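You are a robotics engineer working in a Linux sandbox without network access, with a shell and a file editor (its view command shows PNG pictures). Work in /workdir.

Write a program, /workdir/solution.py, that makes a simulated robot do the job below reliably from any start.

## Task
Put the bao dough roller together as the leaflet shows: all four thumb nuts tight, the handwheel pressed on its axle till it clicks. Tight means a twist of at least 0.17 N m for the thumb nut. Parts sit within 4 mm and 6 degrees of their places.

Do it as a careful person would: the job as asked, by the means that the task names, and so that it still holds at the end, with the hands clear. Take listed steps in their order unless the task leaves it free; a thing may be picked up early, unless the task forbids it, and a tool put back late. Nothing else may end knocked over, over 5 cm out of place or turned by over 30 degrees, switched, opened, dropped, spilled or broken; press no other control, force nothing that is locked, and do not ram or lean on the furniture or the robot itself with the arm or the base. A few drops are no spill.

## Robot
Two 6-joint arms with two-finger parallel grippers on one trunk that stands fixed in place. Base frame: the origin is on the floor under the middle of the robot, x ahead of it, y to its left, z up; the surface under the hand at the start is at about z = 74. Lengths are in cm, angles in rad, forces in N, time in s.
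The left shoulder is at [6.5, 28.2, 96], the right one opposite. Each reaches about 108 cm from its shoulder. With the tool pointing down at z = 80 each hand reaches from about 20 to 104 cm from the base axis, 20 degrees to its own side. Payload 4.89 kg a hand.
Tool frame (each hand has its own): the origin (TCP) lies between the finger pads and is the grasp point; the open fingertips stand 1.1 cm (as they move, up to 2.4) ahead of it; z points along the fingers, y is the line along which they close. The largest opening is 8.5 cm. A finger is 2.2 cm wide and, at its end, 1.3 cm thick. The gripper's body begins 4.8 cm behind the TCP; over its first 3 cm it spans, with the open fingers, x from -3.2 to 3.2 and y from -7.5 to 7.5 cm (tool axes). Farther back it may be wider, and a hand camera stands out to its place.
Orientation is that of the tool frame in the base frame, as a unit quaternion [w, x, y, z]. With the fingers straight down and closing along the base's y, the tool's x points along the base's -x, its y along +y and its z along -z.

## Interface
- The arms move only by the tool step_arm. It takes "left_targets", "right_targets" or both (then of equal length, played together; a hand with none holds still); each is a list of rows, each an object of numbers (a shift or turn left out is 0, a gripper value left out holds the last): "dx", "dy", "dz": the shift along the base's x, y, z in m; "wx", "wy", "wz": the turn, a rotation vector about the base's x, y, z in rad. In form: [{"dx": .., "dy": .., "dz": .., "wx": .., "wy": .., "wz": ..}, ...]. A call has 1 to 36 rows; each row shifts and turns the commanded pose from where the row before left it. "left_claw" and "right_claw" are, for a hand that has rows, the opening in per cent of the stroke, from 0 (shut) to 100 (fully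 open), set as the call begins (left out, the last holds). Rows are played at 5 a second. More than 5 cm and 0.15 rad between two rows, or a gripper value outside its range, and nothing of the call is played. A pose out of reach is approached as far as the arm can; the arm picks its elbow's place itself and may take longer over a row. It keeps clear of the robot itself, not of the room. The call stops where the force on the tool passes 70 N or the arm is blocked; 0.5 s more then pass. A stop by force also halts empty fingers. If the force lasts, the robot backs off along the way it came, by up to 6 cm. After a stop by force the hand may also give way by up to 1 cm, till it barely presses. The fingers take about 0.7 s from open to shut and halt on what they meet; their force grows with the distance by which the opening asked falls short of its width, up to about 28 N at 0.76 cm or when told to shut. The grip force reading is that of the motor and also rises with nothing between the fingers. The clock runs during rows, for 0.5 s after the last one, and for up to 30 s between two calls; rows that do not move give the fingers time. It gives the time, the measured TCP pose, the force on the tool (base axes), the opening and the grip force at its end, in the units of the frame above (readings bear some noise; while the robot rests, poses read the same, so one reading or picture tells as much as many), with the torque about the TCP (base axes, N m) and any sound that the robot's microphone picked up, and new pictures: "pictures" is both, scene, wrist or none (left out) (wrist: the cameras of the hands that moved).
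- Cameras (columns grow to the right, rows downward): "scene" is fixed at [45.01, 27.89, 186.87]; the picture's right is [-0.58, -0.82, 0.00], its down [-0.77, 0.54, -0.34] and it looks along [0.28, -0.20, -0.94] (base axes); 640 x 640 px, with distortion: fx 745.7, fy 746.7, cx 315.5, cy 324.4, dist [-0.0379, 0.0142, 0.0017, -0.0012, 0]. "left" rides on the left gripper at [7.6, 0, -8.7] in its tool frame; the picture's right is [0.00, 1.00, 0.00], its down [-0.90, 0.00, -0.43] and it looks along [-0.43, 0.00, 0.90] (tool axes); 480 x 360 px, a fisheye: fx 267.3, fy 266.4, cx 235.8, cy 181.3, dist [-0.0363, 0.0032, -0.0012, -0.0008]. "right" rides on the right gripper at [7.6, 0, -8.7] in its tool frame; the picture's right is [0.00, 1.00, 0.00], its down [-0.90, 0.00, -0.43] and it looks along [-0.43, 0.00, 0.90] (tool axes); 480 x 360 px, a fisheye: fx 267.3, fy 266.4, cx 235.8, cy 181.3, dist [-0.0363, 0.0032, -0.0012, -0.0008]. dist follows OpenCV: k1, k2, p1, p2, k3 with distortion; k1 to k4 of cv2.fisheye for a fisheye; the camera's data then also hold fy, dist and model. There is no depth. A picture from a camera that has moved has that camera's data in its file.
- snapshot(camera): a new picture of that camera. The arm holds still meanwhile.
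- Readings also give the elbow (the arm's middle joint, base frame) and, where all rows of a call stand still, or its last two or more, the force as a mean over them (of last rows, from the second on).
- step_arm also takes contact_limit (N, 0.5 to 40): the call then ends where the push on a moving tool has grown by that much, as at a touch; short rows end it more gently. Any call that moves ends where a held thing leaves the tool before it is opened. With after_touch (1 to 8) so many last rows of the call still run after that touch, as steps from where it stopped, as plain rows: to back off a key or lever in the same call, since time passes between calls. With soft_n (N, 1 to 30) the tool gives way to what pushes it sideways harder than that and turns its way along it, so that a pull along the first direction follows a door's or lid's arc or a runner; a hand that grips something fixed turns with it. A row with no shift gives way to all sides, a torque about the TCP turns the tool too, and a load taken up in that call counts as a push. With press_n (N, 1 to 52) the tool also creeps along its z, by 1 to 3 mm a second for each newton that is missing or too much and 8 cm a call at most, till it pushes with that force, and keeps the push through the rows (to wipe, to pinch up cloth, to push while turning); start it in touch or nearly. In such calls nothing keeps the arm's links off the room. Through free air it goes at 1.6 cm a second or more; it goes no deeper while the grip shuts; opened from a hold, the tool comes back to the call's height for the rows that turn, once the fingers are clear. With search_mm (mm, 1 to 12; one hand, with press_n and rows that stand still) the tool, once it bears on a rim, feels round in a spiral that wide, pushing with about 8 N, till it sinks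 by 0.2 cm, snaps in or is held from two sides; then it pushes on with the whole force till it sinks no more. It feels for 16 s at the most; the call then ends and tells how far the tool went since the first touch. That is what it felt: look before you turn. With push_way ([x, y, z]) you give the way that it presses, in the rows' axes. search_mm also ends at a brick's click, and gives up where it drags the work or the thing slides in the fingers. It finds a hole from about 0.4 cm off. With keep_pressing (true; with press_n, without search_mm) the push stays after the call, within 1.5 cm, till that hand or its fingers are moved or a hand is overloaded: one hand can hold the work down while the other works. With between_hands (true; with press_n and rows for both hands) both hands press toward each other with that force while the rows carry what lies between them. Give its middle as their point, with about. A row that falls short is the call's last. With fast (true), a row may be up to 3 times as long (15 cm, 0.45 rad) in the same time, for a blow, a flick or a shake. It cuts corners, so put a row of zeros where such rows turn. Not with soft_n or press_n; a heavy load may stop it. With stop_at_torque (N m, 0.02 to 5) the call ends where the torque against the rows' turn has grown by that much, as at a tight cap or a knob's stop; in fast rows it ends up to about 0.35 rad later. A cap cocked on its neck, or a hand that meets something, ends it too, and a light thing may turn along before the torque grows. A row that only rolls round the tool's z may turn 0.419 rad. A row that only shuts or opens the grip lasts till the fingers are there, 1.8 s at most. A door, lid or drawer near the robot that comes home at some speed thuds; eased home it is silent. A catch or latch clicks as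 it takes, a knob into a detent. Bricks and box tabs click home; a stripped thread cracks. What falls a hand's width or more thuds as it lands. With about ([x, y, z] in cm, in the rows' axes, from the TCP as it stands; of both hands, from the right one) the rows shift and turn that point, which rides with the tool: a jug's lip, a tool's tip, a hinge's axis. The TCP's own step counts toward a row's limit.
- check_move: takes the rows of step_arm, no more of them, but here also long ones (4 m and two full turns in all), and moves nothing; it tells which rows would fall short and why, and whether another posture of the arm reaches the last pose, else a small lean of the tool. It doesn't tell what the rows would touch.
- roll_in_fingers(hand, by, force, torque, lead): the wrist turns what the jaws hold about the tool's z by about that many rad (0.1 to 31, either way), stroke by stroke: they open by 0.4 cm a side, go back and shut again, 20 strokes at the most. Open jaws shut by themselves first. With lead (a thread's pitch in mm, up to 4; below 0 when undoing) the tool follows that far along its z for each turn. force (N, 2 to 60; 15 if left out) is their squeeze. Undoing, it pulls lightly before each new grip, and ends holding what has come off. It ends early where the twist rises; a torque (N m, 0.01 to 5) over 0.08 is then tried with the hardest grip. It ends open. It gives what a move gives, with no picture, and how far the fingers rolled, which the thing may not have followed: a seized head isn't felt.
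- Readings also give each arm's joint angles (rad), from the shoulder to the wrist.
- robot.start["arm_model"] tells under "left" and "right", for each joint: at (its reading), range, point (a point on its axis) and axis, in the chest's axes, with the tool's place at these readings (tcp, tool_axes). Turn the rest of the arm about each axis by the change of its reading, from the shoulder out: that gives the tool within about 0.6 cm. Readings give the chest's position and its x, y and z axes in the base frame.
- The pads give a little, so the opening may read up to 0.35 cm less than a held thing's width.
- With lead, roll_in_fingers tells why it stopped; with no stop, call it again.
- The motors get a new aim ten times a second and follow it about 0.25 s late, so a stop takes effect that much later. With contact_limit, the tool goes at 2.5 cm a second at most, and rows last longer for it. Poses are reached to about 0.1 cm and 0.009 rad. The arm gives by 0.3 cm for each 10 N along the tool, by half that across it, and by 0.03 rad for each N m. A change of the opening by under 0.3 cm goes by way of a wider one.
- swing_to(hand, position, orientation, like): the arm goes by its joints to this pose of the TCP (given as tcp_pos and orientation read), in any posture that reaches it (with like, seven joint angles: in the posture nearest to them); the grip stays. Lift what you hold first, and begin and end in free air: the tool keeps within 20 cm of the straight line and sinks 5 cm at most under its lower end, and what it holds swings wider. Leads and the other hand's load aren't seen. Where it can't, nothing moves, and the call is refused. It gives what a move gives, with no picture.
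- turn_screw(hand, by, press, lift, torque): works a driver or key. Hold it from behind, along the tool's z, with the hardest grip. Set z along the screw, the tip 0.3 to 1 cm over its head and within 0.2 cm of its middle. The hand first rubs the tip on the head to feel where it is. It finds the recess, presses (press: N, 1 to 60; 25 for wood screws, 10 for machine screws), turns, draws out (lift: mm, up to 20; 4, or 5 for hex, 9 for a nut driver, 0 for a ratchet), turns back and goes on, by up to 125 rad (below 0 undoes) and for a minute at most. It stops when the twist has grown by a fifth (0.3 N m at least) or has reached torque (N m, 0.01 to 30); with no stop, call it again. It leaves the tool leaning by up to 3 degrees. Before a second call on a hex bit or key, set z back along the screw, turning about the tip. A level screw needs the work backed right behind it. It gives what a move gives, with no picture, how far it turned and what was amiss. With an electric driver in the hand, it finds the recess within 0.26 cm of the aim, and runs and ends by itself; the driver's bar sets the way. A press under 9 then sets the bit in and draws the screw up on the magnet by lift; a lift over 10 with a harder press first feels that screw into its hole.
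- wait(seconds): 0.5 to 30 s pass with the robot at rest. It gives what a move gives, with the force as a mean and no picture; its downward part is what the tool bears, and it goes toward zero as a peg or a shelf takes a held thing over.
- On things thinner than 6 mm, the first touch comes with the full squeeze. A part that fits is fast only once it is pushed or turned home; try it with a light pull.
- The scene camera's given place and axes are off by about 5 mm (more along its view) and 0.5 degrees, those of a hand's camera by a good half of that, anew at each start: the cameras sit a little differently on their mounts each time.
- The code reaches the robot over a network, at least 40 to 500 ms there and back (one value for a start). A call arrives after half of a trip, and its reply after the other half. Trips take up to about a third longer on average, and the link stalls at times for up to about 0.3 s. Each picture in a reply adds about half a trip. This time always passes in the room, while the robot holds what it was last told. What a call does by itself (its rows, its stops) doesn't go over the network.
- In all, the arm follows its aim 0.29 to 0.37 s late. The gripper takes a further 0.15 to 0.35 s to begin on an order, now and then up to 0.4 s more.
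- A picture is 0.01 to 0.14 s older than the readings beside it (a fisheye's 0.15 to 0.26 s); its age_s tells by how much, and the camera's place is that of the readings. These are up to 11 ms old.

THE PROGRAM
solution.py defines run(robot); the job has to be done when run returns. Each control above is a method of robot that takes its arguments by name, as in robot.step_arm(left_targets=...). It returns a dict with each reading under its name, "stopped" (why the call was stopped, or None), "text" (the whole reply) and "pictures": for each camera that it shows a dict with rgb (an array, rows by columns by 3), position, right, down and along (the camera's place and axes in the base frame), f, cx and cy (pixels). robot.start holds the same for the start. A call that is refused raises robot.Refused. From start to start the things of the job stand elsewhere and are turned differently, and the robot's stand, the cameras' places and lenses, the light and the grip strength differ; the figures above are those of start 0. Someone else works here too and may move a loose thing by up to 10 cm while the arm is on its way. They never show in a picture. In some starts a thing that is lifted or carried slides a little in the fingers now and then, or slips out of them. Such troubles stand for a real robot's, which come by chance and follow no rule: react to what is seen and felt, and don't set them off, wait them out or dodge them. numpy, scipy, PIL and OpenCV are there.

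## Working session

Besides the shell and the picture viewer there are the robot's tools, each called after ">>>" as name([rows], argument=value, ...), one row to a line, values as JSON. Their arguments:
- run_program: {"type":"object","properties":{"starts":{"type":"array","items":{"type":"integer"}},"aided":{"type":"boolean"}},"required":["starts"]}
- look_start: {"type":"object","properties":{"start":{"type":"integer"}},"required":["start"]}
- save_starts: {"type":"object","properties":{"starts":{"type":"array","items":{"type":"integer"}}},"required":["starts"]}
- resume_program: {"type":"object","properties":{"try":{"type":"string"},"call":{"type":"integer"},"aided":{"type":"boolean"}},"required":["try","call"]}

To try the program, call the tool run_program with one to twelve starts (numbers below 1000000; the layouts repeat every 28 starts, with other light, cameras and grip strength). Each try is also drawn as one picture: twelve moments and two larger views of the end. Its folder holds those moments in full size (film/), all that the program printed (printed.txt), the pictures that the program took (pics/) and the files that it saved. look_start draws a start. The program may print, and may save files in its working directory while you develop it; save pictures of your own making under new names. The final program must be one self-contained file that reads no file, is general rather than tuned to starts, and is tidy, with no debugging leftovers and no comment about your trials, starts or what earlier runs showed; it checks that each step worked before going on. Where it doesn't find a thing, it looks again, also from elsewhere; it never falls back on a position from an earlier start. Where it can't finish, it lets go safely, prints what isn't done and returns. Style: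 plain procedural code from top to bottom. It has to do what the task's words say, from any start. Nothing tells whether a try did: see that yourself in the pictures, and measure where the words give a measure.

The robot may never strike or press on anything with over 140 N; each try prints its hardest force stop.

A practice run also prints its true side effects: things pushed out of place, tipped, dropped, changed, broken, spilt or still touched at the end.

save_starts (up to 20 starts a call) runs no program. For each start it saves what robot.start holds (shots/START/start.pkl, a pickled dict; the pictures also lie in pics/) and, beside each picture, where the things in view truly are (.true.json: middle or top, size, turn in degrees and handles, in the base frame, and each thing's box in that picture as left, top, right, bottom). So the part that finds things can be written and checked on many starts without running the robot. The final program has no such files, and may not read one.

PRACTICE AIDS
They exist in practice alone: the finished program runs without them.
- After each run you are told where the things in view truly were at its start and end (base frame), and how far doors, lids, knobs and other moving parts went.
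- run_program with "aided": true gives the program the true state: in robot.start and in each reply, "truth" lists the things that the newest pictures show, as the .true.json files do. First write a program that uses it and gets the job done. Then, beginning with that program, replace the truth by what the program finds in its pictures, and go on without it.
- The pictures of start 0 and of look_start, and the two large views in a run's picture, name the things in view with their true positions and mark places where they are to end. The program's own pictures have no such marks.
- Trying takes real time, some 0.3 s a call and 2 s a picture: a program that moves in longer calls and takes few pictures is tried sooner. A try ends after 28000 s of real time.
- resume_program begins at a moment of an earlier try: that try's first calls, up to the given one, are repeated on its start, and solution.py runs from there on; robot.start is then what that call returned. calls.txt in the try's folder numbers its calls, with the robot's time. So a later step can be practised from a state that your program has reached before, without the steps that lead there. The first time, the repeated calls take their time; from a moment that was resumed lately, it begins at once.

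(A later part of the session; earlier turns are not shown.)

```bash
cd /workdir; cat src/a_geom.py src/b_parts.py
```

```text
from functools import cache
from itertools import islice, product

import cv2
import numpy as np
from scipy.ndimage import maximum_filter1d
from scipy.spatial.transform import Rotation

X, Y, Z = np.eye(3)


# ---------------------------------------------------------------- poses (4 x 4, cm)

def shift(*p):
    T = np.eye(4)
    T[:3, 3] = np.ravel(p)
    return T


def turn(vector):
    T = np.eye(4)
    T[:3, :3] = cv2.Rodrigues(np.array(vector, float))[0]
    return T


def inv(T):
    return np.linalg.inv(T)


def carry(T, points):
    return np.asarray(points, float) @ T[:3, :3].T + T[:3, 3]


def rotvec(T):
    return Rotation.from_matrix(T[:3, :3]).as_rotvec()


def nudge(step):
    """The pose of a small shift (step[:3]) and turn (step[3:])."""
    return shift(step[:3]) @ turn(step[3:])


def length(v):
    return np.linalg.norm(v, axis=-1)


def unit(v):
    return v / (length(v)[..., None] + 1e-12)


def tilt_of(cosine):
    return np.arccos(np.clip(cosine, -1, 1))


# ---------------------------------------------------------------- shapes

# An edge sample is a point, a direction and a kind: plain, a crease that may be faint, or rounded off.
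CREASE, ROUNDED = np.eye(7)[6], 2 * np.eye(7)[6]


def box(centre, size):
    return np.array(centre, float), np.array(size, float) / 2, None


def rod(centre, axis, diameter, long):
    half = np.full(3, diameter / 2)
    half[axis] = long / 2
    return np.array(centre, float), half, axis


def line(a, b, spacing=0.25):
    a, b = np.array(a, float), np.array(b, float)
    n = max(1, int(length(b - a) / spacing + 0.37))
    points = a + np.outer((np.arange(n) + 0.5) / n, b - a)
    return np.hstack([points, np.tile(unit(b - a), (n, 1)), np.zeros((n, 1))])


def ring(centre, axis, diameter, n=24):
    angle = np.arange(n)[:, None] * 2 * np.pi / n
    a, b = np.delete(np.eye(3), axis, 0)
    points = centre + diameter / 2 * (np.cos(angle) * a + np.sin(angle) * b)
    return np.hstack([points, np.cos(angle) * b - np.sin(angle) * a, np.zeros((n, 1))])


def rims(solid, spacing=0.25):
    """The sharp edges of a box or a rod."""
    centre, half, axis = solid
    edges = []
    if axis is None:
        for k in range(3):
            a, b, c = np.roll(np.diag(half), k, 0)
            edges += [line(centre + s * b + t * c - a, centre + s * b + t * c + a, spacing)
                      for s in (-1, 1) for t in (-1, 1)]
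    else:
        along, diameter = half[axis] * np.eye(3)[axis], 2 * half[axis - 1]
        edges = [ring(centre + s * along, axis, diameter, int(10 * diameter + 6.37)) for s in (-1, 1)]
    return np.vstack(edges) + CREASE


def rectangle(centre, size):
    corners = [centre + np.array([s * size[0], t * size[1], 0]) / 2 for s, t in ((-1, -1), (1, -1), (1, 1), (-1, 1))]
    return np.vstack([line(corners[k - 1], corners[k]) for k in range(4)])


def outline(shape, eye):
    """All edge samples of a shape, with the flanks of its rods as seen from the eye."""
    edges = [shape["edges"]]
    for centre, half, axis in shape["solids"]:
        if axis is not None:
            along, radius = np.eye(3)[axis], half[axis - 1]
            toward = (eye - centre) * (1 - along)
            if length(toward) > 1.5 * radius:
                sine = radius / length(toward)
                for side in (-1, 1):
                    flank = centre + radius * (sine * unit(toward)
                                               + side * np.sqrt(1 - sine ** 2) * np.cross(along, unit(toward)))
                    edges.append(line(flank - half * along, flank + half * along))
    return np.vstack(edges)


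def hidden(solids, points, eye, grow=-0.03):
    """Which of the points the solids hide from the eye."""
    ray = eye - points + 1e-9
    out = np.zeros(len(points), bool)
    for centre, half, axis in solids:
        q, half = points - centre, half + grow
        t1, t2 = (-half - q) / ray, (half - q) / ray
        enter, leave = np.minimum(t1, t2).max(1), np.maximum(t1, t2).min(1)
        if axis is not None:
            flat_q, flat_ray = np.delete(q, axis, 1), np.delete(ray, axis, 1)
            a, b = (flat_ray ** 2).sum(1), (flat_q * flat_ray).sum(1)
            root = np.sqrt(np.maximum(b * b - a * ((flat_q ** 2).sum(1) - half[axis - 1] ** 2), 0))
            enter, leave = np.maximum(enter, (-b - root) / a), np.minimum(leave, (-b + root) / a)
        out |= (leave > np.maximum(enter, 0)) & (enter < 1)
    return out


def distance(solids, points):
    """Each point's distance from the nearest of the solids; 0 inside."""
    columns = points.reshape(-1, 3).T.copy()
    nearest = np.full(columns.shape[1], np.inf)
    for centre, half, axis in solids:
        q = np.abs(columns - centre[:, None])
        if axis is not None:
            q[axis - 1], q[axis - 2] = np.hypot(q[axis - 1], q[axis - 2]), 0
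        nearest = np.minimum(nearest, (np.maximum(q - half[:, None], 0) ** 2).sum(0))
    return np.sqrt(nearest).reshape(points.shape[:-1])


# ---------------------------------------------------------------- the gripper

# The hand camera's pose in the tool's frame by its drawing; the true one is measured at each start.
MOUNT = nudge(np.array([7.63, 0, -8.68, -0.3487, -0.3487, 1.5415]))


def tip_length(gap):
    """How far the fingertips stand ahead of the TCP at this opening."""
    return np.interp(gap, [0, 1.2, 2.45, 3.83, 5.52, 6.83, 8.52], [2.38, 2.43, 2.40, 2.28, 2.02, 1.67, 1.08])


def fingers(gap):
    tip = tip_length(gap)
    return [solid for side in (-1, 1) for solid in (box((0, side * (gap / 2 + 0.375), tip - 0.3), (2.2, 0.75, 0.6)),
                                                    box((0, side * (gap / 2 + 0.65), tip - 2.45), (2.2, 1.3, 3.7)),
                                                    box((0, side * (gap / 2 + 1.5), tip - 5.0), (3, 3, 2)))]


def blinds(gap):
    """What of the gripper stands in its own camera's view."""
    return fingers(gap) + [box((0, 0, -7.1), (4.4, 8, 4.6))] + [box((0, y, -6.3), (2.8, 1.6, 5.8)) for y in (-6.7, 6.7)]


@cache
def hand_shape(gap):
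    """The fingers with their links, the gripper's body, the camera with its bracket, and the wrist."""
    end = np.interp(gap, [1, 3.4, 7.3], [0.4, 1.0, 2.7])
    solids = fingers(gap) + [box((0, side * (gap / 2 + 2.95), -end - 3), (1.8, 1.6, 6)) for side in (-1, 1)]
    solids += [box((0, 0, -6.4), (6.4, 10, 3.2)), box((8.05, 0, -9.95), (3.5, 3.6, 3.3)),
               box((0.5, 0, -10.3), (12, 3.6, 4)), box((0, 0, -17), (7.6, 7.6, 18))]
    return solids, np.vstack([rims(solid, 0.5)[:, :3] for solid in solids])


# ---------------------------------------------------------------- the things
# Each is drawn as it sits in the finished roller, with its origin under its middle:
# x runs from the feed shelf to the dough tray, y to the left, z up.

TABLE = 74.0
STUDS = [(u, v) for v in (7, -7) for u in (-2.4, 2.4)]
STUD_TOP = 11.6


def shape_of(colour, solids, marks=(), plain=None):
    """solids make up the body; the edges are those of the first plain of them and the marks."""
    return {"colour": colour, "solids": solids, "edges": np.vstack([*map(rims, solids[:plain]), *marks]),
            "frame": np.vstack([rims(solid)[:, :3] for solid in solids])}


def base_shape():
    plate = box((0.3, 0, 0.5), (22.6, 17.6, 0.5))
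    posts = [box((-7.1, v, 2.65), (4.1, 1.05, 3.8)) for v in (-5, 5)]
    pins = [rod((-7.1, v, 5.25), 2, 0.55, 1.3) for v in (-5, 5)]
    studs = [rod((u, v, 6.1), 2, 0.77, 10.7) for u, v in STUDS]
    rails = [((7.48, s * 5.93, 1.5), (3.8, 0.34)) for s in (-1, 1)]
    rails += [((7.48 + s * 3.69, 0, 1.5), (0.34, 7)) for s in (-1, 1)]
    tabs = [((8, s * 9.9, 0.37), (2.3, 2.05)) for s in (-1, 1)]
    low = [box((c[0], c[1], c[2] / 2), (*size, c[2])) for c, size in rails + tabs]
    marks = [rectangle(*r) for r in rails + tabs] + [ring((u, v, STUD_TOP), 2, 0.6, 12) for u, v in STUDS]
    return shape_of("red", [plate] + posts + pins + studs + low, marks, plain=3)


def block_shape(colour, height, grooves):
    """grooves: the heights of the faces that have a half-round bearing."""
    marks = [ring((u, 0, z), 2, 0.95) for u in (-2.4, 2.4) for z in (0, height)]
    for z in grooves:
        marks += [line((u, -0.8, z), (u, 0.8, z), 0.2) for u in (-0.5, 0.5)]
        for v in (-0.8, 0.8):
            arc = ring((0, v, z), 1, 1.0)
            marks.append(arc[(arc[:, 2] > 0.1) & (arc[:, 2] < height - 0.1)])
    shape = shape_of(colour, [box((0, 0, height / 2), (6.6, 1.6, height))], marks)
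    edges = shape["edges"]
    cut = (np.abs(edges[:, 0]) < 0.5) & (edges[:, 6] > 0) & np.isin(edges[:, 2].round(2), grooves)
    return {**shape, "edges": edges[~cut]}


def tray_shape():
    """Its corners are round, so only the straight parts of its edges are drawn."""
    solids, marks = [box((0, 0, 0.2), (5.6, 10, 0.2))], []
    for s in (-1, 1):
        solids += [box((s * 3.14, 0, 1.27), (0.28, 10.5, 1.8)), box((0, s * 5.34, 1.27), (6.1, 0.28, 1.8))]
        for inset, z, kind in ((0.02, 0.37, ROUNDED), (0.02, 2.17, ROUNDED), (0.3, 2.17, CREASE),
                               (0.38, 0.42, CREASE)):
            marks += [line((s * (3.3 - inset), -4.9, z), (s * (3.3 - inset), 4.9, z)) + kind,
                      line((-2.7, s * (5.5 - inset), z), (2.7, s * (5.5 - inset), z)) + kind]
    return shape_of("blue", solids, marks, plain=0)


def roller_solids(right_end, x=0.0, z=1.8):
    return [rod((x, 0, z), 1, 3.6, 11.8), rod((x, (8.2 - right_end) / 2, z), 1, 0.98, 8.2 + right_end)]


REST = box((0, 0, 0.25), (11.6, 13.8, 0.5))
SHAPES = {
    "base": base_shape(),
    "leaflet": shape_of("pale", [box((14.85, 0, -0.1), (29.7, 42, 0.2))]),
    "full rest": shape_of("wood", [REST] + roller_solids(8.2, -3.3, 2.3) + roller_solids(10.6, 3.3, 2.3)),
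    "rest": shape_of("wood", [REST] + [box((0, v, 0.9), (11, 1.0, 0.9)) for v in (-4.8, 4.8)], plain=1),
    "dough tray": tray_shape(),
    "feed shelf": shape_of("grey", [box((0, 0, 0.2), (7.2, 12, 0.4))]
                           + [box((0, v, 1), (7.2, 0.3, 2)) for v in (-5.85, 5.85)],
                           [ring((0, v, z), 2, 0.75) for v in (-5, 5) for z in (0, 0.4)]),
    "brass block": block_shape("gold", 2.6, [2.6]),
    "white block": block_shape("pale", 4.0, [0, 4.0]),
    "black block": block_shape("dark", 2.4, [0]),
    "wooden roller": shape_of("wood", roller_solids(8.2)),
    "steel roller": shape_of("grey", roller_solids(10.6)),
    "finger guard": shape_of("pale", [box((0, 0, 0.2), (6.6, 16, 0.4)), box((0, 0, 1.15), (1.3, 4.9, 1.5))],
                             [ring((u, v, z), 2, 0.96) for u, v in STUDS for z in (0, 0.4)]),
    "thumb nut": shape_of("gold", [rod((0, 0, 0.84), 2, 2.12, 1.04), rod((0, 0, 0.16), 2, 1.9, 0.32)],
                          [ring(1.36 * Z, 2, 2.12) + CREASE, ring(1.42 * Z, 2, 0.8),
                           ring(0 * Z, 2, 1.92) + CREASE, ring(0 * Z, 2, 0.92)], plain=0),
    "handwheel": shape_of("red", [rod((0, 0, 0.85), 2, 5.6, 1.6), rod((1.75, 0, 2.9), 2, 1.36, 2.5)]),
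}


def thing_at(name, pose):
    return {**SHAPES[name], "name": name, "pose": pose, "fitted": False, "disturbed": False}


def corners(name, pose):
    return carry(pose, SHAPES[name]["frame"])


def middle(name, pose):
    points = corners(name, pose)
    return (points.min(0) + points.max(0)) / 2


def grounded(name, pose):
    """The pose shifted so that the thing has its middle over the origin and its lowest point at height 0."""
    return shift(*-middle(name, pose)[:2], -corners(name, pose)[:, 2].min()) @ pose


def upright_lies(name):
    """A part stands on the table; a roller may also lie on its rest."""
    return [np.eye(4)] + [shift(0, 0, 0.5)] * ("roller" in name)


@cache
def fallen_lies(name):
    """The ways in which a part may lie or lean after a fall, without those that look alike."""
    most = 45 if "roller" in name else 90 if name == "white block" else 180
    lies = []
    for tilt in np.radians(np.arange(0, most + 1, 15)):
        n = 2 * int(4 * np.sin(tilt) + 0.9) or 0.5
        headings = {"thumb nut": [0], "wooden roller": [0], "steel roller": [0, np.pi],
                    "handwheel": np.arange(2 * n) * np.pi / n}.get(name, np.arange(n) * np.pi / n)
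        lies += [grounded(name, turn(tilt * np.array([np.cos(a), np.sin(a), 0]))) for a in headings]
    return lies
```

```bash
cd /workdir; cat src/c_vision.py src/c2_find.py
```

```text
# ---------------------------------------------------------------- pictures

def make_view(picture, tool_pose, mount, gap):
    """A hand camera's picture with the camera's pose and with what the fingers leave clear of it."""
    view = {"image": cv2.GaussianBlur(picture["rgb"].astype(np.float32), (0, 0), 0.6),
            "focal": np.array([picture["f"], picture["fy"]]), "centre": np.array([picture["cx"], picture["cy"]]),
            "dist": picture["dist"], "pose": tool_pose @ mount, "tool": tool_pose, "fingers": blinds(gap)}
    view["rgb"] = picture["rgb"]  #dev
    height, width = view["image"].shape[:2]
    clear = in_picture(view, np.stack(np.meshgrid(np.arange(width), np.arange(height)), -1)).astype(np.uint8)
    for centre, half, _ in view["fingers"]:
        rim = carry(tool_pose, rims((centre, half + 0.15, None), 1.0)[:, :3])
        cv2.fillConvexPoly(clear, cv2.convexHull(project(view, rim).astype(np.int32)), 0)
    view["clear"], view["unexplained"] = clear, np.ones_like(clear)
    pixels = view["image"][clear > 0][::7]
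    view["table colour"] = np.median(pixels[np.ptp(pixels, axis=1) < 0.3 * pixels.max(1)], axis=0)
    return view


def project(view, points):
    """Pixels of base-frame points in a hand camera's fisheye picture."""
    p = (points - view["pose"][:3, 3]) @ view["pose"][:3, :3]
    radius = np.hypot(p[..., 0], p[..., 1]) + 1e-9
    angle = np.minimum(np.arctan2(radius, p[..., 2]), 1.4)
    bent = angle * np.polyval([*view["dist"][::-1], 1], angle ** 2) / radius
    return p[..., :2] * bent[..., None] * view["focal"] + view["centre"]


def sample(image, pixels):
    """The image at pixels of the shape (rows, columns, 2)."""
    return cv2.remap(image, pixels.astype(np.float32), None, cv2.INTER_LINEAR, borderMode=cv2.BORDER_REPLICATE)


def in_picture(view, pixels):
    height, width = view["image"].shape[:2]
    inside = (pixels > 4).all(-1) & (pixels < [width - 5, height - 5]).all(-1)
    return inside & (length(pixels - view["centre"]) < view["focal"][0])


def in_sight(view, points, others):
    """Which points lie in the picture, behind neither the fingers nor the other things."""
    eye = view["pose"][:3, 3]
    pixels = project(view, points)
    seen = in_picture(view, pixels)
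    seen[seen] = view["unexplained"][tuple(pixels[seen].round().astype(int).T[::-1])] > 0
    for solids, pose, grow in [(view["fingers"], view["tool"], 0.08)] + [(t["solids"], t["pose"], 0) for t in others]:
        back = inv(pose)
        seen &= ~hidden(solids, carry(back, points), carry(back, eye), grow)
    return seen


def visible_edges(view, shape, pose, others):
    """The shape's edge samples that the view should show, without creases that are round or crowd a contour."""
    eye = carry(inv(pose), view["pose"][:3, 3])
    edges = outline(shape, eye)
    edges = edges[~hidden(shape["solids"], edges[:, :3], eye)]
    edges = edges[in_sight(view, carry(pose, edges[:, :3]), others)]
    points = edges[:, :3]
    crease = edges[:, 6] > 0
    crease &= hidden(shape["solids"], points, points + 0.4 * unit(points - eye), -0.005)
    pixels = project(view, carry(pose, points))
    along = unit(project(view, carry(pose, points + 0.01 * edges[:, 3:6])) - pixels)
    crowded = ((length(pixels[crease, None] - pixels[~crease]) < 4.5)
               & (np.abs(along[crease] @ along[~crease].T) > 0.9)).any(1)
    return np.delete(edges, np.flatnonzero(crease)[crowded | (edges[crease, 6] > 1)], 0)


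def without(things, view):
    """The view with the edges of these things, and all that is printed on the leaflet, ruled out."""
    unexplained = np.ones_like(view["clear"])
    for thing in things:
        edges = visible_edges(view, thing, thing["pose"], ())
        ends = [project(view, carry(thing["pose"], edges[:, :3] + s * edges[:, 3:6])) for s in (-0.15, 0.15)]
        cv2.polylines(unexplained, list(np.stack(ends, 1).round().astype(np.int32)), False, 0, 3)
        if thing["name"] == "leaflet":
            rim = project(view, corners("leaflet", thing["pose"]))
            cv2.fillConvexPoly(unexplained, cv2.convexHull(rim.astype(np.int32)), 0)
            cv2.polylines(unexplained, [cv2.convexHull(rim.astype(np.int32))], True, 0, 30)
    return {**view, "unexplained": unexplained}


def edge_profiles(view, edges, pose, reach):
    """Look across each edge sample, up to reach pixels, for the picture's edges.

    Gives the samples' points, how their pixel moves across the edge with the point,
    and for each half pixel across the contrast of an edge that lies there, and its exact offset.
    """
    points = carry(pose, edges[:, :3])
    pixels = project(view, points)
    slope = np.stack([project(view, points + 0.01 * a) - pixels for a in (X, Y, Z)], -1) / 0.01
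    along = unit(np.einsum("nij,nj->ni", slope, edges[:, 3:6] @ pose[:3, :3].T))
    across = along[:, ::-1] * [1, -1]
    steps = np.arange(-reach - 0.5, reach + 0.6, 0.5)
    probe = pixels[:, None] + steps[:, None] * across[:, None]
    change = [sum(sample(view["image"], probe + s * along[:, None] + d * across[:, None]) for s in (-1, 0, 1))
              for d in (-0.6, 0.6)]
    contrast = length(change[1] - change[0]) / (change[0].mean((1, 2))[:, None] + 90)
    before, top, after = contrast[:, :-2], contrast[:, 1:-1], contrast[:, 2:]
    offsets = steps[1:-1] + 0.25 * np.clip((after - before) / (2 * top - before - after + 1e-9), -1, 1)
    return points, np.einsum("ni,nij->nj", across, slope), top * ((top >= before) & (top > after)), offsets


def strength_of(contrast):
    return np.clip((contrast - 0.02) / 0.06, 0, 1)


def match_edges(view, edges, pose, reach):
    """As edge_profiles, but with only the likeliest edge of each sample: its offset and its strength from 0 to 1."""
    points, slope, contrast, offsets = edge_profiles(view, edges, pose, reach)
    best = np.arange(len(points)), (contrast * np.exp(-(offsets / reach) ** 2)).argmax(1)
    return points, slope, offsets[best], strength_of(contrast[best])


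def leverage(pose, points, slope):
    """How the matched edges move in the picture as the pose shifts along and turns about its own axes."""
    slope = slope @ pose[:3, :3]
    return np.hstack([slope, np.cross(carry(inv(pose), points), slope)])


def solve(J, offset, strength, reach, stiffness, moved):
    """The step that best explains the offsets, wrong matches aside, and the share of edges that it explains."""
    step = np.zeros(J.shape[1])
    for _ in range(4):
        weighted = J.T * strength / (1 + ((offset - J @ step) / (0.25 * reach)) ** 2) ** 2 / reach
        step = np.linalg.solve(weighted @ J + np.diag(stiffness), weighted @ offset - stiffness * moved)
    return step, float(np.mean(strength * np.exp(-(offset - J @ step) ** 2)))


def scan(J, contrast, leeway):
    """Of many steps within the leeway, the one that puts most edge samples on edges."""
    merit = strength_of(contrast) + np.minimum(contrast, 0.3)
    middle, rows = merit.shape[1] // 2, np.arange(len(J))
    merit = np.max([np.roll(merit, k, 1) * np.exp(-(k / 3) ** 2) for k in range(-4, 5)], 0)
    merit[:, [0, -1]] = 0
    draws = np.random.default_rng(0).normal(size=(3, 1500, 6))
    best = np.zeros((1, 6))
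    for draw, spread in zip(draws, (1, 0.25, 0.1)):
        tried = np.vstack([best, best[np.arange(len(draw)) % len(best)] + spread * draw])
        cells = np.clip(2 * (tried * leeway) @ J.T + middle + 0.5, 0, 2 * middle).astype(int)
        best = tried[np.argsort(0.01 * length(tried * (leeway > 1e-4)) ** 2 - merit[rows, cells].mean(1))[:30]]
    return best[0] * leeway


def fit(shape, pose, views, leeway, others=(), axes=None):
    """Move the pose till the shape's edges lie on those of the pictures.

    leeway: how far it may move along and about each of the axes (a frame; level and at its origin if left out).
    Gives the pose and the share of its edges that were found.
    """
    start = shift(pose[:3, 3]) if axes is None else axes
    frame, own, leeway = start, inv(start) @ pose, np.array(leeway) + 1e-5
    for k, reach in enumerate((30, 4, 3, 2, 2, 2)):
        pose = frame @ own
        if k < 2:
            edges = [visible_edges(view, shape, pose, others) for view in views]
        if sum(len(e) for e in edges) < 12:
            return pose, 0.0
        if k == 0:
            every = sum(len(e) for e in edges) // 500 + 1
            found = [edge_profiles(view, e[::every], pose, reach) for view, e in zip(views, edges) if len(e)]
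            points, slope, contrast, _ = map(np.concatenate, zip(*found))
            step = scan(leverage(frame, points, slope), contrast, leeway)
        else:
            found = [match_edges(view, e, pose, reach) for view, e in zip(views, edges) if len(e)]
            points, slope, offset, strength = map(np.concatenate, zip(*found))
            moved = inv(start) @ frame
            step, support = solve(leverage(frame, points, slope), offset, strength, reach, leeway ** -2,
                                  np.r_[moved[:3, 3], rotvec(moved)])
        frame = frame @ nudge(step)
    return frame @ own, support


def calibrate(views, base):
    """Fit the base's pose and the camera's true place on its mount to views from all sides."""
    shape, correction = SHAPES["base"], np.eye(4)
    stiffness = 1 / np.array([3, 3, 1e-3, 1e-5, 1e-5, 0.2] + [0.4] * 3 + [0.006] * 3) ** 2
    for reach in (14, 14, 10, 10, 7, 7, 5, 4, 3, 3, 2, 2, 2):
        found = []
        for view in views:
            view = {**view, "pose": view["pose"] @ correction}
            edges = visible_edges(view, shape, base, ())
            if len(edges):
                points, slope, offset, strength = match_edges(view, edges, base, reach)
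                J = [leverage(pose, points, sign * slope) for pose, sign in ((base, 1), (view["pose"], -1))]
                found.append((np.hstack(J), offset, strength))
        J, offset, strength = map(np.concatenate, zip(*found))
        moved = np.r_[np.zeros(6), correction[:3, 3], rotvec(correction)]
        step, support = solve(J, offset, strength, reach, stiffness, moved)
        base, correction = base @ nudge(step[:6]), correction @ nudge(step[6:])
    return base, correction, support


# ---------------------------------------------------------------- finding things on the table

CELL, LEVEL, MARGIN = 0.25, 0.7, 13
LOW_CORNER, HIGH_CORNER = np.array([54.0, -55.0]), np.array([112.0, 55.0])
ON_TABLE = (0.35, 0.35, 0, 0, 0, 0.06)
TUMBLED = (0.4, 0.4, 0.4, 0.1, 0.1, 0.08)
COLOURS = ("red", "blue", "gold", "wood", "dark", "pale", "grey")


def colour_maps(image, table_colour):
    """How much each pixel is of each of the COLOURS, from 0 to 1; the table counts as grey."""
    red, green, blue = np.moveaxis(np.log((image + 6) / (table_colour + 6)), -1, 0)
    warm, yellow, light = red - green, green - blue, (red + green + blue) / 3
    plain = 1 - (np.hypot(warm, yellow) - 0.15) / 0.15
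    maps = [(warm - 0.35) / 0.25,
            (blue - red - 0.3) / 0.25,
            np.minimum((yellow - 0.3) / 0.25, (0.7 - warm) / 0.2),
            np.minimum((yellow - 0.15) / 0.15, (0.6 - warm) / 0.2),
            np.minimum((-light - 0.35) / 0.35, plain + 1),
            np.minimum((light + 0.15) / 0.3, plain),
            np.minimum((light + 0.9) / 0.3, plain)]
    return np.clip(np.stack(maps, -1), 0, 1).astype(np.float32)


def plan_view(views, low, high, height):
    """The plane at this height from above, averaged over the views: edges by 8 directions, then COLOURS; 0 to 250."""
    xs, ys = (np.arange(low[k], high[k], CELL) for k in (0, 1))
    points = np.stack(np.broadcast_arrays(xs[:, None], ys, TABLE + height), -1)
    total = np.zeros((len(xs), len(ys), 8 + len(COLOURS)), np.float32)
    weights = np.full((len(xs), len(ys), 1), 0.02, np.float32)
    angles = np.arange(8, dtype=np.float32) * np.pi / 4
    for view in views:
        pixels = project(view, points).astype(np.float32)
        steep = np.clip(unit(view["pose"][:3, 3] - points)[..., 2:], 0, 1).astype(np.float32)
        weight = sample(view["clear"] * view["unexplained"], pixels)[..., None] * steep ** 4
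        image = sample(view["image"], pixels)
        gx, gy = (cv2.Sobel(image, -1, *d) / (4 * image.mean(-1, keepdims=True) + 120) for d in ((0, 1), (1, 0)))
        a, b = (gx * gx - gy * gy).sum(-1, keepdims=True), (2 * gx * gy).sum(-1, keepdims=True)
        size = np.hypot(a, b) + 1e-9
        aligned = np.maximum((a * np.cos(angles) + b * np.sin(angles)) / size, 0) ** 2
        edges = cv2.dilate(aligned * np.clip((np.sqrt(size) - 0.03) / 0.12, 0, 1), np.ones((3, 3)))
        total += weight * np.dstack([edges, colour_maps(image, view["table colour"])])
        weights += weight
    return (250 * total / weights).astype(np.uint8)


def stencil(shape, lie, top):
    """Level edges of a shape that lies on the table in this way, and some points of its upper and lower sides."""
    back = inv(lie)
    eye = carry(back, 1000 * Z)
    edges = outline(shape, eye)
    edges = edges[~hidden(shape["solids"], edges[:, :3] + 0.5 * back[:3, 2], eye, 0.03)]
    points, along = carry(lie, edges[:, :3]), edges[:, 3:6] @ lie[:3, :3].T
    keep = np.flatnonzero((np.abs(along[:, 2]) < 0.5) & (points[:, 2] < top))
    keep = keep[::len(keep) // 120 + 1]
    span = length(points[keep, :2]).max(initial=1)
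    grid = np.linspace(-span, span, 48)
    columns = np.stack(np.meshgrid(grid, grid, np.arange(top, 0, -0.15), indexing="ij"), -1)
    inside = distance(shape["solids"], carry(back, columns)) < 0.05
    covered = inside.any(-1) & ~inside[..., 0]
    inner = cv2.erode(covered.astype(np.uint8), np.ones((3, 3)))[covered]
    some = np.argsort(np.random.default_rng(0).random(len(inner)) - inner)[:24]
    columns, inside, rows = columns[covered][some], inside[covered][some], np.arange(len(some))
    upper, lower = columns[rows, inside.argmax(-1)], columns[rows, -1 - inside[:, ::-1].argmax(-1)]
    return points[keep], np.arctan2(along[keep, 0], -along[keep, 1]), upper, lower, span


def gap_to(things, points):
    """Each point's distance from the nearest of the things."""
    gaps = [distance(t["solids"], carry(inv(t["pose"]), points)) for t in things]
    return np.min([np.full(len(points), 99.0)] + gaps, 0)


def search_area(views, low, high, beneath=()):
    """Plan views of a part of the table at all heights, and the heights of the things that something may lie on."""
    low, high = np.maximum(low, LOW_CORNER), np.minimum(high, HIGH_CORNER)
    views, corner = [without(beneath, view) for view in views], np.array([*low - MARGIN, TABLE])
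    outlines = [carry(t["pose"], rims(solid)[:, :3]) - corner for t in beneath for solid in t["solids"]]
    top = 7.5 + STUD_TOP * bool(beneath)
    maps = np.stack([plan_view(views, low - MARGIN, high + MARGIN, height) for height in np.arange(0, top, LEVEL)])
    ground = np.zeros(maps.shape[1:3], np.float32)
    for points in sorted(outlines, key=lambda points: points[:, 2].max()):
        hull = cv2.convexHull((points[:, 1::-1] / CELL).round().astype(np.int32))
        cv2.fillConvexPoly(ground, hull, min(points[:, 2].max(), STUD_TOP))
    spots = np.stack(np.meshgrid(*(np.arange(low[k], high[k], 2 * CELL) for k in (0, 1)), TABLE), -1).reshape(-1, 3)
    return {"views": views, "corner": corner, "maps": maps, "ground": ground, "spots": spots}


def candidates(shape, lie, yaws, area, spots, count):
    """The likeliest scores and poses of the shape at these spots of the area, turned by up to yaws."""
    points, normals, upper, lower, span = stencil(shape, lie, min(12.4, LEVEL * len(area["maps"]) - 1))
    maps, n = area["maps"], len(upper)
    if n < 4 or len(points) < 8:
        return []
    points = np.vstack([upper, points])
    _, rows, columns, channels = maps.shape
    starts = ((spots - area["corner"])[:, :2] / CELL).round().astype(int) @ [columns, 1]
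    levels = (points[:, 2] / LEVEL).round().astype(int)
    best = np.zeros((len(spots), 3))
    for yaw in np.linspace(-yaws, yaws, int(yaws * (3.2 * min(span, 12) + 2.5)) + 1):
        cells = (carry(turn(yaw * Z), points)[:, :2] / CELL).round().astype(int) @ [columns, 1]
        channel = np.r_[[8 + COLOURS.index(shape["colour"])] * n, ((normals + yaw) * 8 / np.pi).round().astype(int) % 8]
        index = (levels * rows * columns + cells) * channels + channel
        rest = np.zeros(len(spots))
        if area["ground"].any():
            rest = (area["ground"].take(starts[:, None] + cells[:n], mode="clip") - lower[:, 2]).max(1).clip(0)
        at = (starts + (rest / LEVEL).round().astype(int) * rows * columns)[:, None] * channels
        colour = maps.take(at + index[:n], mode="clip").mean(1) / 250
        likely = np.flatnonzero(colour > 0.3)
        score = colour[likely] * maps.take(at[likely] + index[n:], mode="clip").mean(1) / 250
        better = score > best[likely, 0]
        best[likely[better]] = np.c_[score, rest[likely], np.full(len(likely), yaw)][better]
    found = []
    while len(found) < count and best[:, 0].max(initial=0) > 0.1:
        k = best[:, 0].argmax()
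        score, rest, yaw = best[k]
        found.append((score, shift(spots[k] + rest * Z) @ turn(yaw * Z) @ lie))
        best[length(spots - spots[k]) < 1.2] = 0
    return found


def likeliest(name, poses, views, leeway, others):
    """Fit the thing from each of the poses. Gives the result that explains most edges, and its share of edges found."""
    results = []
    for pose in poses:
        pose, support = fit(SHAPES[name], pose, views, leeway, others, shift(middle(name, pose)))
        points = corners(name, pose) + 0.25 * Z
        if points[:, 2].min() < TABLE - 0.2 or np.mean(gap_to(others, points) == 0) > 0.25:
            support = 0
        count = sum(len(visible_edges(view, SHAPES[name], pose, others)) for view in views)
        results.append(((support - 0.35) * count, pose, support))
        dev.log("      tried", name, middle(name, pose), pose[2, :3], round(support, 2), count, round(results[-1][0]), level=2)  #dev
    return max(results, key=lambda result: result[0])[1:]


def crank_turns(name, pose):
    """The pose, and for the handwheel the same with its crank anywhere round."""
    return [pose @ turn(k * np.pi / 6 * Z) for k in range(12 if name == "handwheel" else 1)]


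def find(name, area, taken, lies=None, yaws=None):
    """The upright thing of this name that fits the area's pictures best, apart from the taken things, or None."""
    shape, best, merit = SHAPES[name], None, 0
    spots = area["spots"][gap_to(taken, area["spots"] + 0.4 * Z) > 0.6]
    yaws = yaws or (np.pi if name in ("handwheel", "steel roller", "full rest") else np.pi / 2)
    for lie in lies or upright_lies(name):
        for score, pose in candidates(shape, lie, yaws, area, spots, 4):
            pose, support = fit(shape, pose, area["views"], ON_TABLE, taken)
            dev.log("    candidate", name, pose[:2, 3], round(score, 2), round(support, 2), level=2)  #dev
            if support > 0.42 and support * score > merit:
                best, merit = pose, support * score
    if best is None:
        return None
    return thing_at(name, likeliest(name, crank_turns(name, best), area["views"], ON_TABLE, taken)[0])


def find_fallen(name, area, taken, guesses):
    """The part of this name in whatever way it lies in the area or at one of the guesses, or None."""
    views = area["views"]
    found = [c for lie in fallen_lies(name) for c in candidates(SHAPES[name], lie, np.pi, area, area["spots"], 2)]
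    poses = guesses + [pose for _, pose in sorted(found, key=lambda c: -c[0])[:30]]
    if not poses:
        return None
    pose = likeliest(name, poses, views, TUMBLED, taken)[0]
    centre = shift(middle(name, np.eye(4)))
    flips = [pose @ centre @ turn(np.pi * axis) @ inv(centre) for axis in (X, Y, Z)]
    flips = [flip for flip in flips if flip[2, 2] > min(lie[2, 2] for lie in fallen_lies(name)) - 0.1]
    pose, support = likeliest(name, crank_turns(name, pose) + flips, views, TUMBLED, taken)
    dev.log("    fallen", name, middle(name, pose), "up", pose[2, :3], round(support, 2), dev.err(thing_at(name, pose)))  #dev
    if corners(name, pose)[:, 2].min() < TABLE + 0.3:
        pose = shift(*middle(name, pose)[:2], TABLE) @ grounded(name, pose)
    for lie in upright_lies(name):
        level = shift(*pose[:2, 3], TABLE) @ turn(np.arctan2(pose[1, 0], pose[0, 0]) * Z) @ lie
        if np.abs(corners(name, pose) - corners(name, level))[:, 2].max() < 0.33:
            pose = fit(SHAPES[name], level, views, ON_TABLE, taken)[0]
            break
    return thing_at(name, pose) if support > 0.47 else None
```

```bash
cd /workdir; cat src/d_motion.py src/e_plan.py
```

```text
# ---------------------------------------------------------------- moving

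SIDE = {"left": 1, "right": -1}
DOWN = turn(np.pi * Y)
state = {}


class Trouble(Exception):
    """A step did not work."""


def order(control, **arguments):
    try:
        state["reading"] = getattr(state["robot"], control)(**arguments)
    except state["robot"].Refused as refusal:
        raise Trouble(f"{control} was refused: {refusal}")
    dev.n += 1  #dev
    state["clicked"] |= any(sound in str(state["reading"].get("heard")) for sound in ("snap", "click"))
    return state["reading"]


def tool(hand, reading=None):
    reading = reading or state["reading"]
    w, *xyz = reading[hand + "_orientation"]
    return shift(reading[hand + "_tcp_pos"]) @ turn(Rotation.from_quat([*xyz, w]).as_rotvec())


def finger_gap(hand):
    return state["reading"][hand + "_finger_gap"]


def hand_pose(position, yaw=0.0, lean=(0, 0, 0)):
    """Fingers down, turned about the vertical by yaw and then by the level rotation vector lean."""
    return shift(position) @ turn(lean) @ turn(yaw * Z) @ DOWN


def yaw_and_lean(pose):
    lean = unit(np.array([pose[1, 2], -pose[0, 2], 0])) * tilt_of(-pose[2, 2])
    upright = turn(-lean) @ pose
    return np.arctan2(-upright[0, 1], upright[1, 1]), lean


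def spare_reach(hand, pose):
    """How far the arm is from fully stretched at this pose; below 0 where it cannot take the pose."""
    wrist = pose[:3, 3] - 24.2 * pose[:3, 2] - [6, 42 * SIDE[hand], 96]
    out = np.hypot(*wrist[:2])
    if not 28 < out < 93:
        return -1.0
    heading = np.arctan2(wrist[1], wrist[0]) + SIDE[hand] * np.arcsin(13.4 / out)
    across = np.array([-np.sin(heading), np.cos(heading), 0])
    yaw = yaw_and_lean(pose)[0]
    if abs(yaw - heading) > 2.75 or abs(yaw) > 3.0 or abs(across @ pose[:3, 2]) > 0.93:
        return -1.0
    forearm_end = wrist + 13.4 * SIDE[hand] * across - 10 * unit(np.cross(pose[:3, 2], across))
    return 81.7 - length(forearm_end) if 96 + forearm_end[2] > TABLE + 11 else -1.0


def way(a, b, step):
    """Poses from a to b, a row apart, that turn the wrist the way its range allows."""
    start, end = (np.hstack([pose[:3, 3], *yaw_and_lean(pose)]) for pose in (a, b))
    change = end - start
    n = int(max(length(change[:3]) / step, (abs(change[3]) + length(change[4:])) / 0.14)) + 1
    return [hand_pose(q[:3], q[3], q[4:]) for q in np.linspace(start, end, n + 1)[1:]]


def move(hand, *poses, step=4.0, gap=None, rest=0, gain=0.5, **options):
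    """Lead the hand through the poses, then keep it still for rest rows. Gives why it stopped early, or None.

    The share gain of what the arm misses its aim by is made up for in the next move.
    """
    path = [state["aim"][hand]]
    for pose in poses:
        path += way(path[-1], pose, step)
    path += path[-1:] * rest
    if gap is not None:
        options[hand + "_claw"] = float(np.clip(100 * gap / 8.5, 0, 100))
    pictures = options.pop("pictures", "none")
    while len(path) > 1:
        rows = [dict(zip(("dx", "dy", "dz", "wx", "wy", "wz"),
                         np.r_[(b[:3, 3] - a[:3, 3]) / 100, rotvec(b @ inv(a))].round(6).tolist()))
                for a, b in zip(path[:36], path[1:])]
        path = path[len(rows):]
        reading = order("step_arm", **{hand + "_targets": rows}, **options,
                        pictures=pictures if len(path) == 1 else "none")
        miss = inv(path[0]) @ tool(hand)
        if reading["stopped"] or length(miss[:3, 3]) > 1.0:
            dev.log("    STOP", miss[:3, 3], reading[hand + "_force"], reading[hand + "_moment"], finger_gap(hand), " | ".join(l for l in reading["text"].splitlines() if not l.startswith(("chest", "left", "right", "truth", "t:")))[:200])  #dev
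            state["aim"][hand] = tool(hand)
            return reading["stopped"] or "out of reach"
        state["aim"][hand] = path[0] @ nudge(gain * np.r_[miss[:3, 3], rotvec(miss)])
    return None


# ---------------------------------------------------------------- choosing how to hold and carry

QUARTER = np.pi / 2
HIGH = TABLE + STUD_TOP + 7.0
LOW = TABLE + 2.5
DESCENT = (0, 1.5, 3, 4.5, 6)
TILTED = [DOWN @ turn(side * X) @ turn(tilt * Y) for side in (0, -0.6, 0.6)
          for tilt in np.radians(sorted(np.arange(-67.5, 68, 7.5), key=abs))]

# Where the fingers may close on each part: the point between them, the closing line's turn from the part's y,
# the width, the height that the fingertips keep, and how much worse this hold is than the best.
ROLLER_HOLDS = [((0, v, 1.8), QUARTER, 3.6, floor, cost)
                for v, floor, cost in ((0, 0.8, 0), (0, 1.25, 1), (-2.2, 0.8, 2), (2.2, 0.8, 2))]
HOLDS = {
    "dough tray": [((0, 0, 1.7), QUARTER, 6.6, 1.0, 0)] + [((0, v, 1.5), 0, 0.3, 0.8, 2) for v in (-5.4, 5.4)],
    "feed shelf": [((u, v, 1.3), 0, 0.3, 0.52, 0) for u in (-1.7, 1.7) for v in (-5.85, 5.85)]
    + [((0, v, 1.0), QUARTER, 7.2, 0.15, 2) for v in (-5.5, 5.5)],
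    "brass block": [((0, 0, 2.0), 0, 1.6, 1.3, 0), ((0, 0, 1.8), QUARTER, 6.6, 0.6, 2)],
    "white block": [((0, 0, 3.0), 0, 1.6, 2.3, 0), ((0, 0, 2.8), QUARTER, 6.6, 1.6, 2)],
    "black block": [((0, 0, 1.9), 0, 1.6, 1.3, 0), ((0, 0, 1.6), QUARTER, 6.6, 0.5, 2)],
    "wooden roller": ROLLER_HOLDS + [((0, v, 1.8), QUARTER, 1.0, 0.8, 3) for v in (-7.4, 7.4)],
    "steel roller": ROLLER_HOLDS,
    "finger guard": [((0, 0, 1.3), QUARTER, 1.4, 0.6, 0), ((0, 0, 1.3), 0, 5.0, 0.6, 1)],
    "thumb nut": [((0, 0, 0.8), yaw, 2.2, 0.2, 0) for yaw in np.arange(6) * np.pi / 6],
    "handwheel": [((0, 0, 1.1), yaw, 5.6, 0.15, 0) for yaw in np.arange(6) * np.pi / 6],
}

# More holds for parts that have fallen over: the point, the turn that takes the part's y to the closing line, the width.
ALONG_X, ALONG_Y, ALONG_Z = QUARTER * Z, 0 * Z, QUARTER * X
ROUGH_HOLDS = {
    "dough tray": [((0, v, 1.2), ALONG_X, 6.6) for v in (-4, 4)] + [((u, 0, 1.1), ALONG_Z, 2.2) for u in (-2.8, 2.8)],
    "feed shelf": [((0, v, 0.5), ALONG_X, 7.2) for v in (-5.2, 0, 5.2)] + [((u, 0, 0.2), ALONG_Z, 0.4) for u in (-3, 3)],
    "finger guard": [((0, v, 0.2), ALONG_X, 6.6) for v in (-6, 0, 6)]
    + [((u, v, 0.2), ALONG_Z, 0.4) for u, v in ((-2.8, 0), (2.8, 0), (0, -7.5), (0, 7.5))],
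    **{name: [((0, 0, tall / 2), ALONG_X, 6.6)] + [((u, 0, tall / 2), *across) for u in (-1.6, 1.6)
                                                   for across in ((ALONG_Y, 1.6), (ALONG_Z, tall))]
       for name, tall in (("brass block", 2.6), ("white block", 4.0), ("black block", 2.4))},
}


def lifted(pose, by):
    return shift(0, 0, by) @ pose


def aloft(pose):
    """The pose raised till the hand passes over everything."""
    return lifted(pose, max(0, HIGH + 12 * max(0, 0.7 + pose[2, 2]) - pose[2, 3]))


def others(thing):
    return [t for t in state["things"] if t is not thing]


def within_reach(hand, pose):
    return spare_reach(hand, pose) > 1.2 and spare_reach(hand, aloft(pose)) > 1.2


def has_room(pose, gap, things, need, heights=(0,)):
    """Whether the hand, at these heights over the pose, keeps that far from the things, and clear of the table."""
    solids, own = hand_shape(gap)
    if (carry(pose, own)[:, 2] - TABLE < np.where(own[:, 2] < -3, need, 0.1)).any():
        return False
    for thing in sorted(things, key=lambda t: length(t["pose"][:3, 3] - pose[:3, 3])):
        if gap_to([thing], pose[None, :3, 3])[0] < 16:
            for height in heights:
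                at = inv(thing["pose"]) @ lifted(pose, height)
                if (distance(thing["solids"], carry(at, own)).min() < need
                        or distance(solids, carry(inv(at), thing["edges"][:, :3])).min() < need):
                    return False
    return True


@cache
def grips(name):
    """All ways to hold a part: the tool's pose in the part's frame, the width and a cost."""
    found = []
    for point, yaw, width, floor, cost in HOLDS[name]:
        for tilt in np.radians([0, -8, 8, -15, 15, -22, 22, -30, 30, -38, 38]):
            depth = (point[2] - floor - 1.1 * abs(np.sin(tilt))) / np.cos(tilt)
            for flip in (0, np.pi):
                pose = hand_pose(point, yaw + flip) @ turn(tilt * Y) @ shift(0, 0, depth - tip_length(width))
                found.append({"pose": pose, "width": width, "tilt": abs(tilt), "cost": cost + 4 * abs(tilt)})
    return found


@cache
def rough_grips(name):
    """Ways to hold a fallen part from any side, as in grips."""
    holds = [(point, yaw * Z, width) for point, yaw, width, _, _ in HOLDS[name]] + ROUGH_HOLDS.get(name, [])
    depths = [(1.2, 0), (0.7, 0.5), (0.35, 1)] + [(-0.1, 2.5)] * (name in ROUGH_HOLDS)
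    tilts = [turn(tilt * Y) @ turn(flip * Z) for tilt in np.radians(np.arange(0, 360, 7.5)) for flip in (0, np.pi)]
    return [{"pose": shift(point) @ turn(across) @ tilt @ shift(0, 0, depth - tip_length(width)),
             "width": width, "cost": cost}
            for (point, across, width), tilt, (depth, cost) in product(holds, tilts, depths)]


def awkward(hand, pose):
    """A cost for a wrist turned far round, for reaching across and for a stretched arm."""
    return (0.1 * yaw_and_lean(pose)[0] ** 2 - 0.01 * SIDE[hand] * pose[1, 3]
            + 0.1 * max(0, 4 - spare_reach(hand, aloft(pose))))


def opening(pose, width, things):
    """The widest of some openings that leaves the fingers room to come down to this pose, or None."""
    for spare, need in ((1.8, 0.5), (1.2, 0.4), (0.7, 0.3)):
        gap = min(width + spare, 8.5)
        if has_room(pose, gap, things, need, DESCENT):
            return gap
    return None


def release_height(thing, seat, grip, most):
    """How far over its seat the thing must be let go so that the hand keeps clear, or None if over most."""
    for height in np.arange(0, most + 0.01, 0.2):
        if has_room(lifted(seat @ grip["pose"], height), min(grip["width"] + 0.5, 8.5), others(thing), 0.12):
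            return height
    return None


def endings(thing, step):
    """The hands and grips that can put the thing into its seat, each with its handiest seat."""
    found = []
    for hand in SIDE:
        for grip in filter(step["suits"], grips(thing["name"])):
            seats = [seat for seat in step["seats"] if within_reach(hand, seat @ grip["pose"])]
            for seat in sorted(seats, key=lambda seat: awkward(hand, seat @ grip["pose"])):
                drop = release_height(thing, seat, grip, step["drop"])
                if drop is not None:
                    found.append({**step, "hand": hand, "grip": grip, "seat": seat, "drop": drop,
                                  "cost": grip["cost"] + awkward(hand, seat @ grip["pose"])})
                    break
    return found


def takes(pose, plans, things):
    """Those of the plans that can take up a part at this pose, the best first, with the fingers' opening."""
    plans = [plan for plan in plans if within_reach(plan["hand"], pose @ plan["grip"]["pose"])]
    for plan in sorted(plans, key=lambda plan: plan["cost"] + awkward(plan["hand"], pose @ plan["grip"]["pose"])):
        gap = opening(pose @ plan["grip"]["pose"], plan["grip"]["width"], things)
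        if gap is not None:
            yield {**plan, "gap": gap}


def any_grip(thing, hands=SIDE):
    return [{"hand": hand, "grip": grip, "cost": grip["cost"]} for hand in hands for grip in grips(thing["name"])]


def free_places(things):
    places = np.array([(x, y, TABLE) for x in range(61, 92, 2) for y in range(-44, 45, 2)], float)
    return places[gap_to(things, places + 0.5 * Z) > 3]


def plan_halfway(thing, finishes, coming):
    """A plan that takes the thing to a free spot from which one of the finishes can take it on, or None.

    coming: things that will be in the way by then.
    """
    base, rest = state["base"], others(thing) + coming
    starts = [plan for hand in SIDE for plan in islice(takes(thing["pose"], any_grip(thing, [hand]), others(thing)), 6)]
    starts.sort(key=lambda plan: plan["cost"])
    places = sorted(free_places(rest), key=lambda p: length(p - base[:3, 3]) + 0.3 * length(p - thing["pose"][:3, 3]))
    spots = [shift(place) @ turn(k * np.pi / 4 * Z) for place in places for k in range(8)]

    @cache
    def serves(k, clear):
        return (gap_to(rest, carry(spots[k], thing["edges"][::3, :3])).min() > clear
                and any(takes(spots[k], finishes, rest)))

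    for clear, plan in product((2.5, 1.2), starts):
        for k, spot in enumerate(spots):
            pose = spot @ plan["grip"]["pose"]
            if (within_reach(plan["hand"], pose) and serves(k, clear)
                    and has_room(pose, plan["gap"], rest, 0.3 * clear, DESCENT)):
                return {**plan, "seat": spot}
    return None


def most_upright(name, grip):
    """The cost of the best lie in which this grip can put a part down with the hand clear of the table, and that lie."""
    def cost(lie):
        lands_upright = (np.abs(lie[2, :2]) * size[2] < 0.65 * size[:2] * lie[2, 2]).all()
        return 2.5 * tilt_of(lie[2, 2]) + 4 * (not lands_upright)

    size = np.ptp(SHAPES[name]["frame"], axis=0)
    lies = [tilted @ inv(grip["pose"]) for tilted in TILTED]
    for lie in sorted(lies, key=cost):
        lie = grounded(name, lie)
        if has_room(lifted(lie @ grip["pose"], TABLE - 0.05), grip["width"], [], 0.7):
            return cost(lie), lie
    return np.inf, None


def plan_righting(thing):
    """A plan that takes a fallen part to a free spot and turns it upright, or as far that way as it goes, or None."""
    def wrist_is_clear(pose):
        wrist = carry(pose, [(0, 0, -17), (0, 0, -24.2)])
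        return gap_to(rest, wrist).min() > 7 and (abs(wrist[0, 1]) < 48 or wrist[0, 2] > TABLE + 15)

    rest, plans = others(thing), []
    for grip in rough_grips(thing["name"]):
        pose = thing["pose"] @ grip["pose"]
        if pose[2, 2] < -0.6 and has_room(pose, grip["width"] + 0.3, [thing], 0.05) and wrist_is_clear(pose):
            cost, lie = most_upright(thing["name"], grip)
            cost += grip["cost"] + tilt_of(-pose[2, 2])
            plans += [{"hand": hand, "grip": grip, "lie": lie, "cost": cost} for hand in SIDE if lie is not None]
    places = free_places(rest)
    room = np.min([gap_to(rest, places + 0.5 * Z), places[:, 0] - LOW_CORNER[0], 50 - np.abs(places[:, 1])], 0)
    places = places[np.argsort(0.05 * length(places - thing["pose"][:3, 3]) - np.minimum(room, 11))[:80]]
    for plan in takes(thing["pose"], plans, state["things"]):
        for place, k in product(places, range(8)):
            spot = shift(place) @ turn(k * np.pi / 4 * Z) @ plan["lie"]
            pose = spot @ plan["grip"]["pose"]
            if (within_reach(plan["hand"], pose) and wrist_is_clear(pose)
                    and gap_to(rest, corners(thing["name"], spot)).min() > 1.5
                    and has_room(pose, plan["gap"], rest, 0.5, DESCENT)):
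                return {**plan, "seat": spot}
    return None


def steps(base):
    """The leaflet's steps, each with the part and its seats.

    entry: the height over the seat at which the part first meets something; drop: how far it may be left to slide home;
    play: the step by which to feel round where it catches; snug: how high it may seem to stand when it is home;
    suits: which grips can put it in.
    """
    def sure(grip):
        return grip["cost"] - 4 * grip["tilt"] < 1.5

    def upright(grip):
        return grip["cost"] == 0

    def slanting(grip):
        return grip["tilt"] > 0.5 and abs(grip["pose"][1, 1]) > 0.99 and grip["pose"][0, 2] > 0

    def step(name, place, entry, yaws=(0, np.pi), drop=0.0, play=0.05, snug=0.3, suits=sure):
        return {"name": name, "seats": [base @ place @ turn(yaw * Z) for yaw in yaws], "entry": entry,
                "drop": drop, "play": play, "snug": snug, "suits": suits}

    def blocks(name, z, drop):
        return [step(name, shift(0, v, z), STUD_TOP - z, drop=drop, snug=0.45, suits=upright) for v in (7, -7)]

    return [step("dough tray", shift(7.48, 0, 0.8), 0.7, play=0.13, snug=0.22, suits=None),
            step("feed shelf", shift(-7.1, 0, 4.6), 1.3, play=0.07),
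            *blocks("brass block", 0.8, 3.2),
            step("wooden roller", shift(0, 0, 1.6), 1.8, play=0.1, snug=0.35),
            *blocks("white block", 3.4, 0.6),
            step("steel roller", shift(0, 0, 5.6), 1.8, yaws=[0], play=0.1, snug=0.35),
            *blocks("black block", 7.4, 1.2),
            step("finger guard", shift(0, 0, 9.8), STUD_TOP - 9.8, snug=0.13),
            *[step("thumb nut", shift(u, v, 10.2), STUD_TOP - 10.2, yaws=np.arange(12) * np.pi / 6, suits=upright)
              for u, v in STUDS],
            step("handwheel", shift(0, -9.3, 7.4) @ turn(QUARTER * X) @ turn(-QUARTER * Z), 1.3, yaws=[0], play=0.1,
                 suits=slanting)]
```

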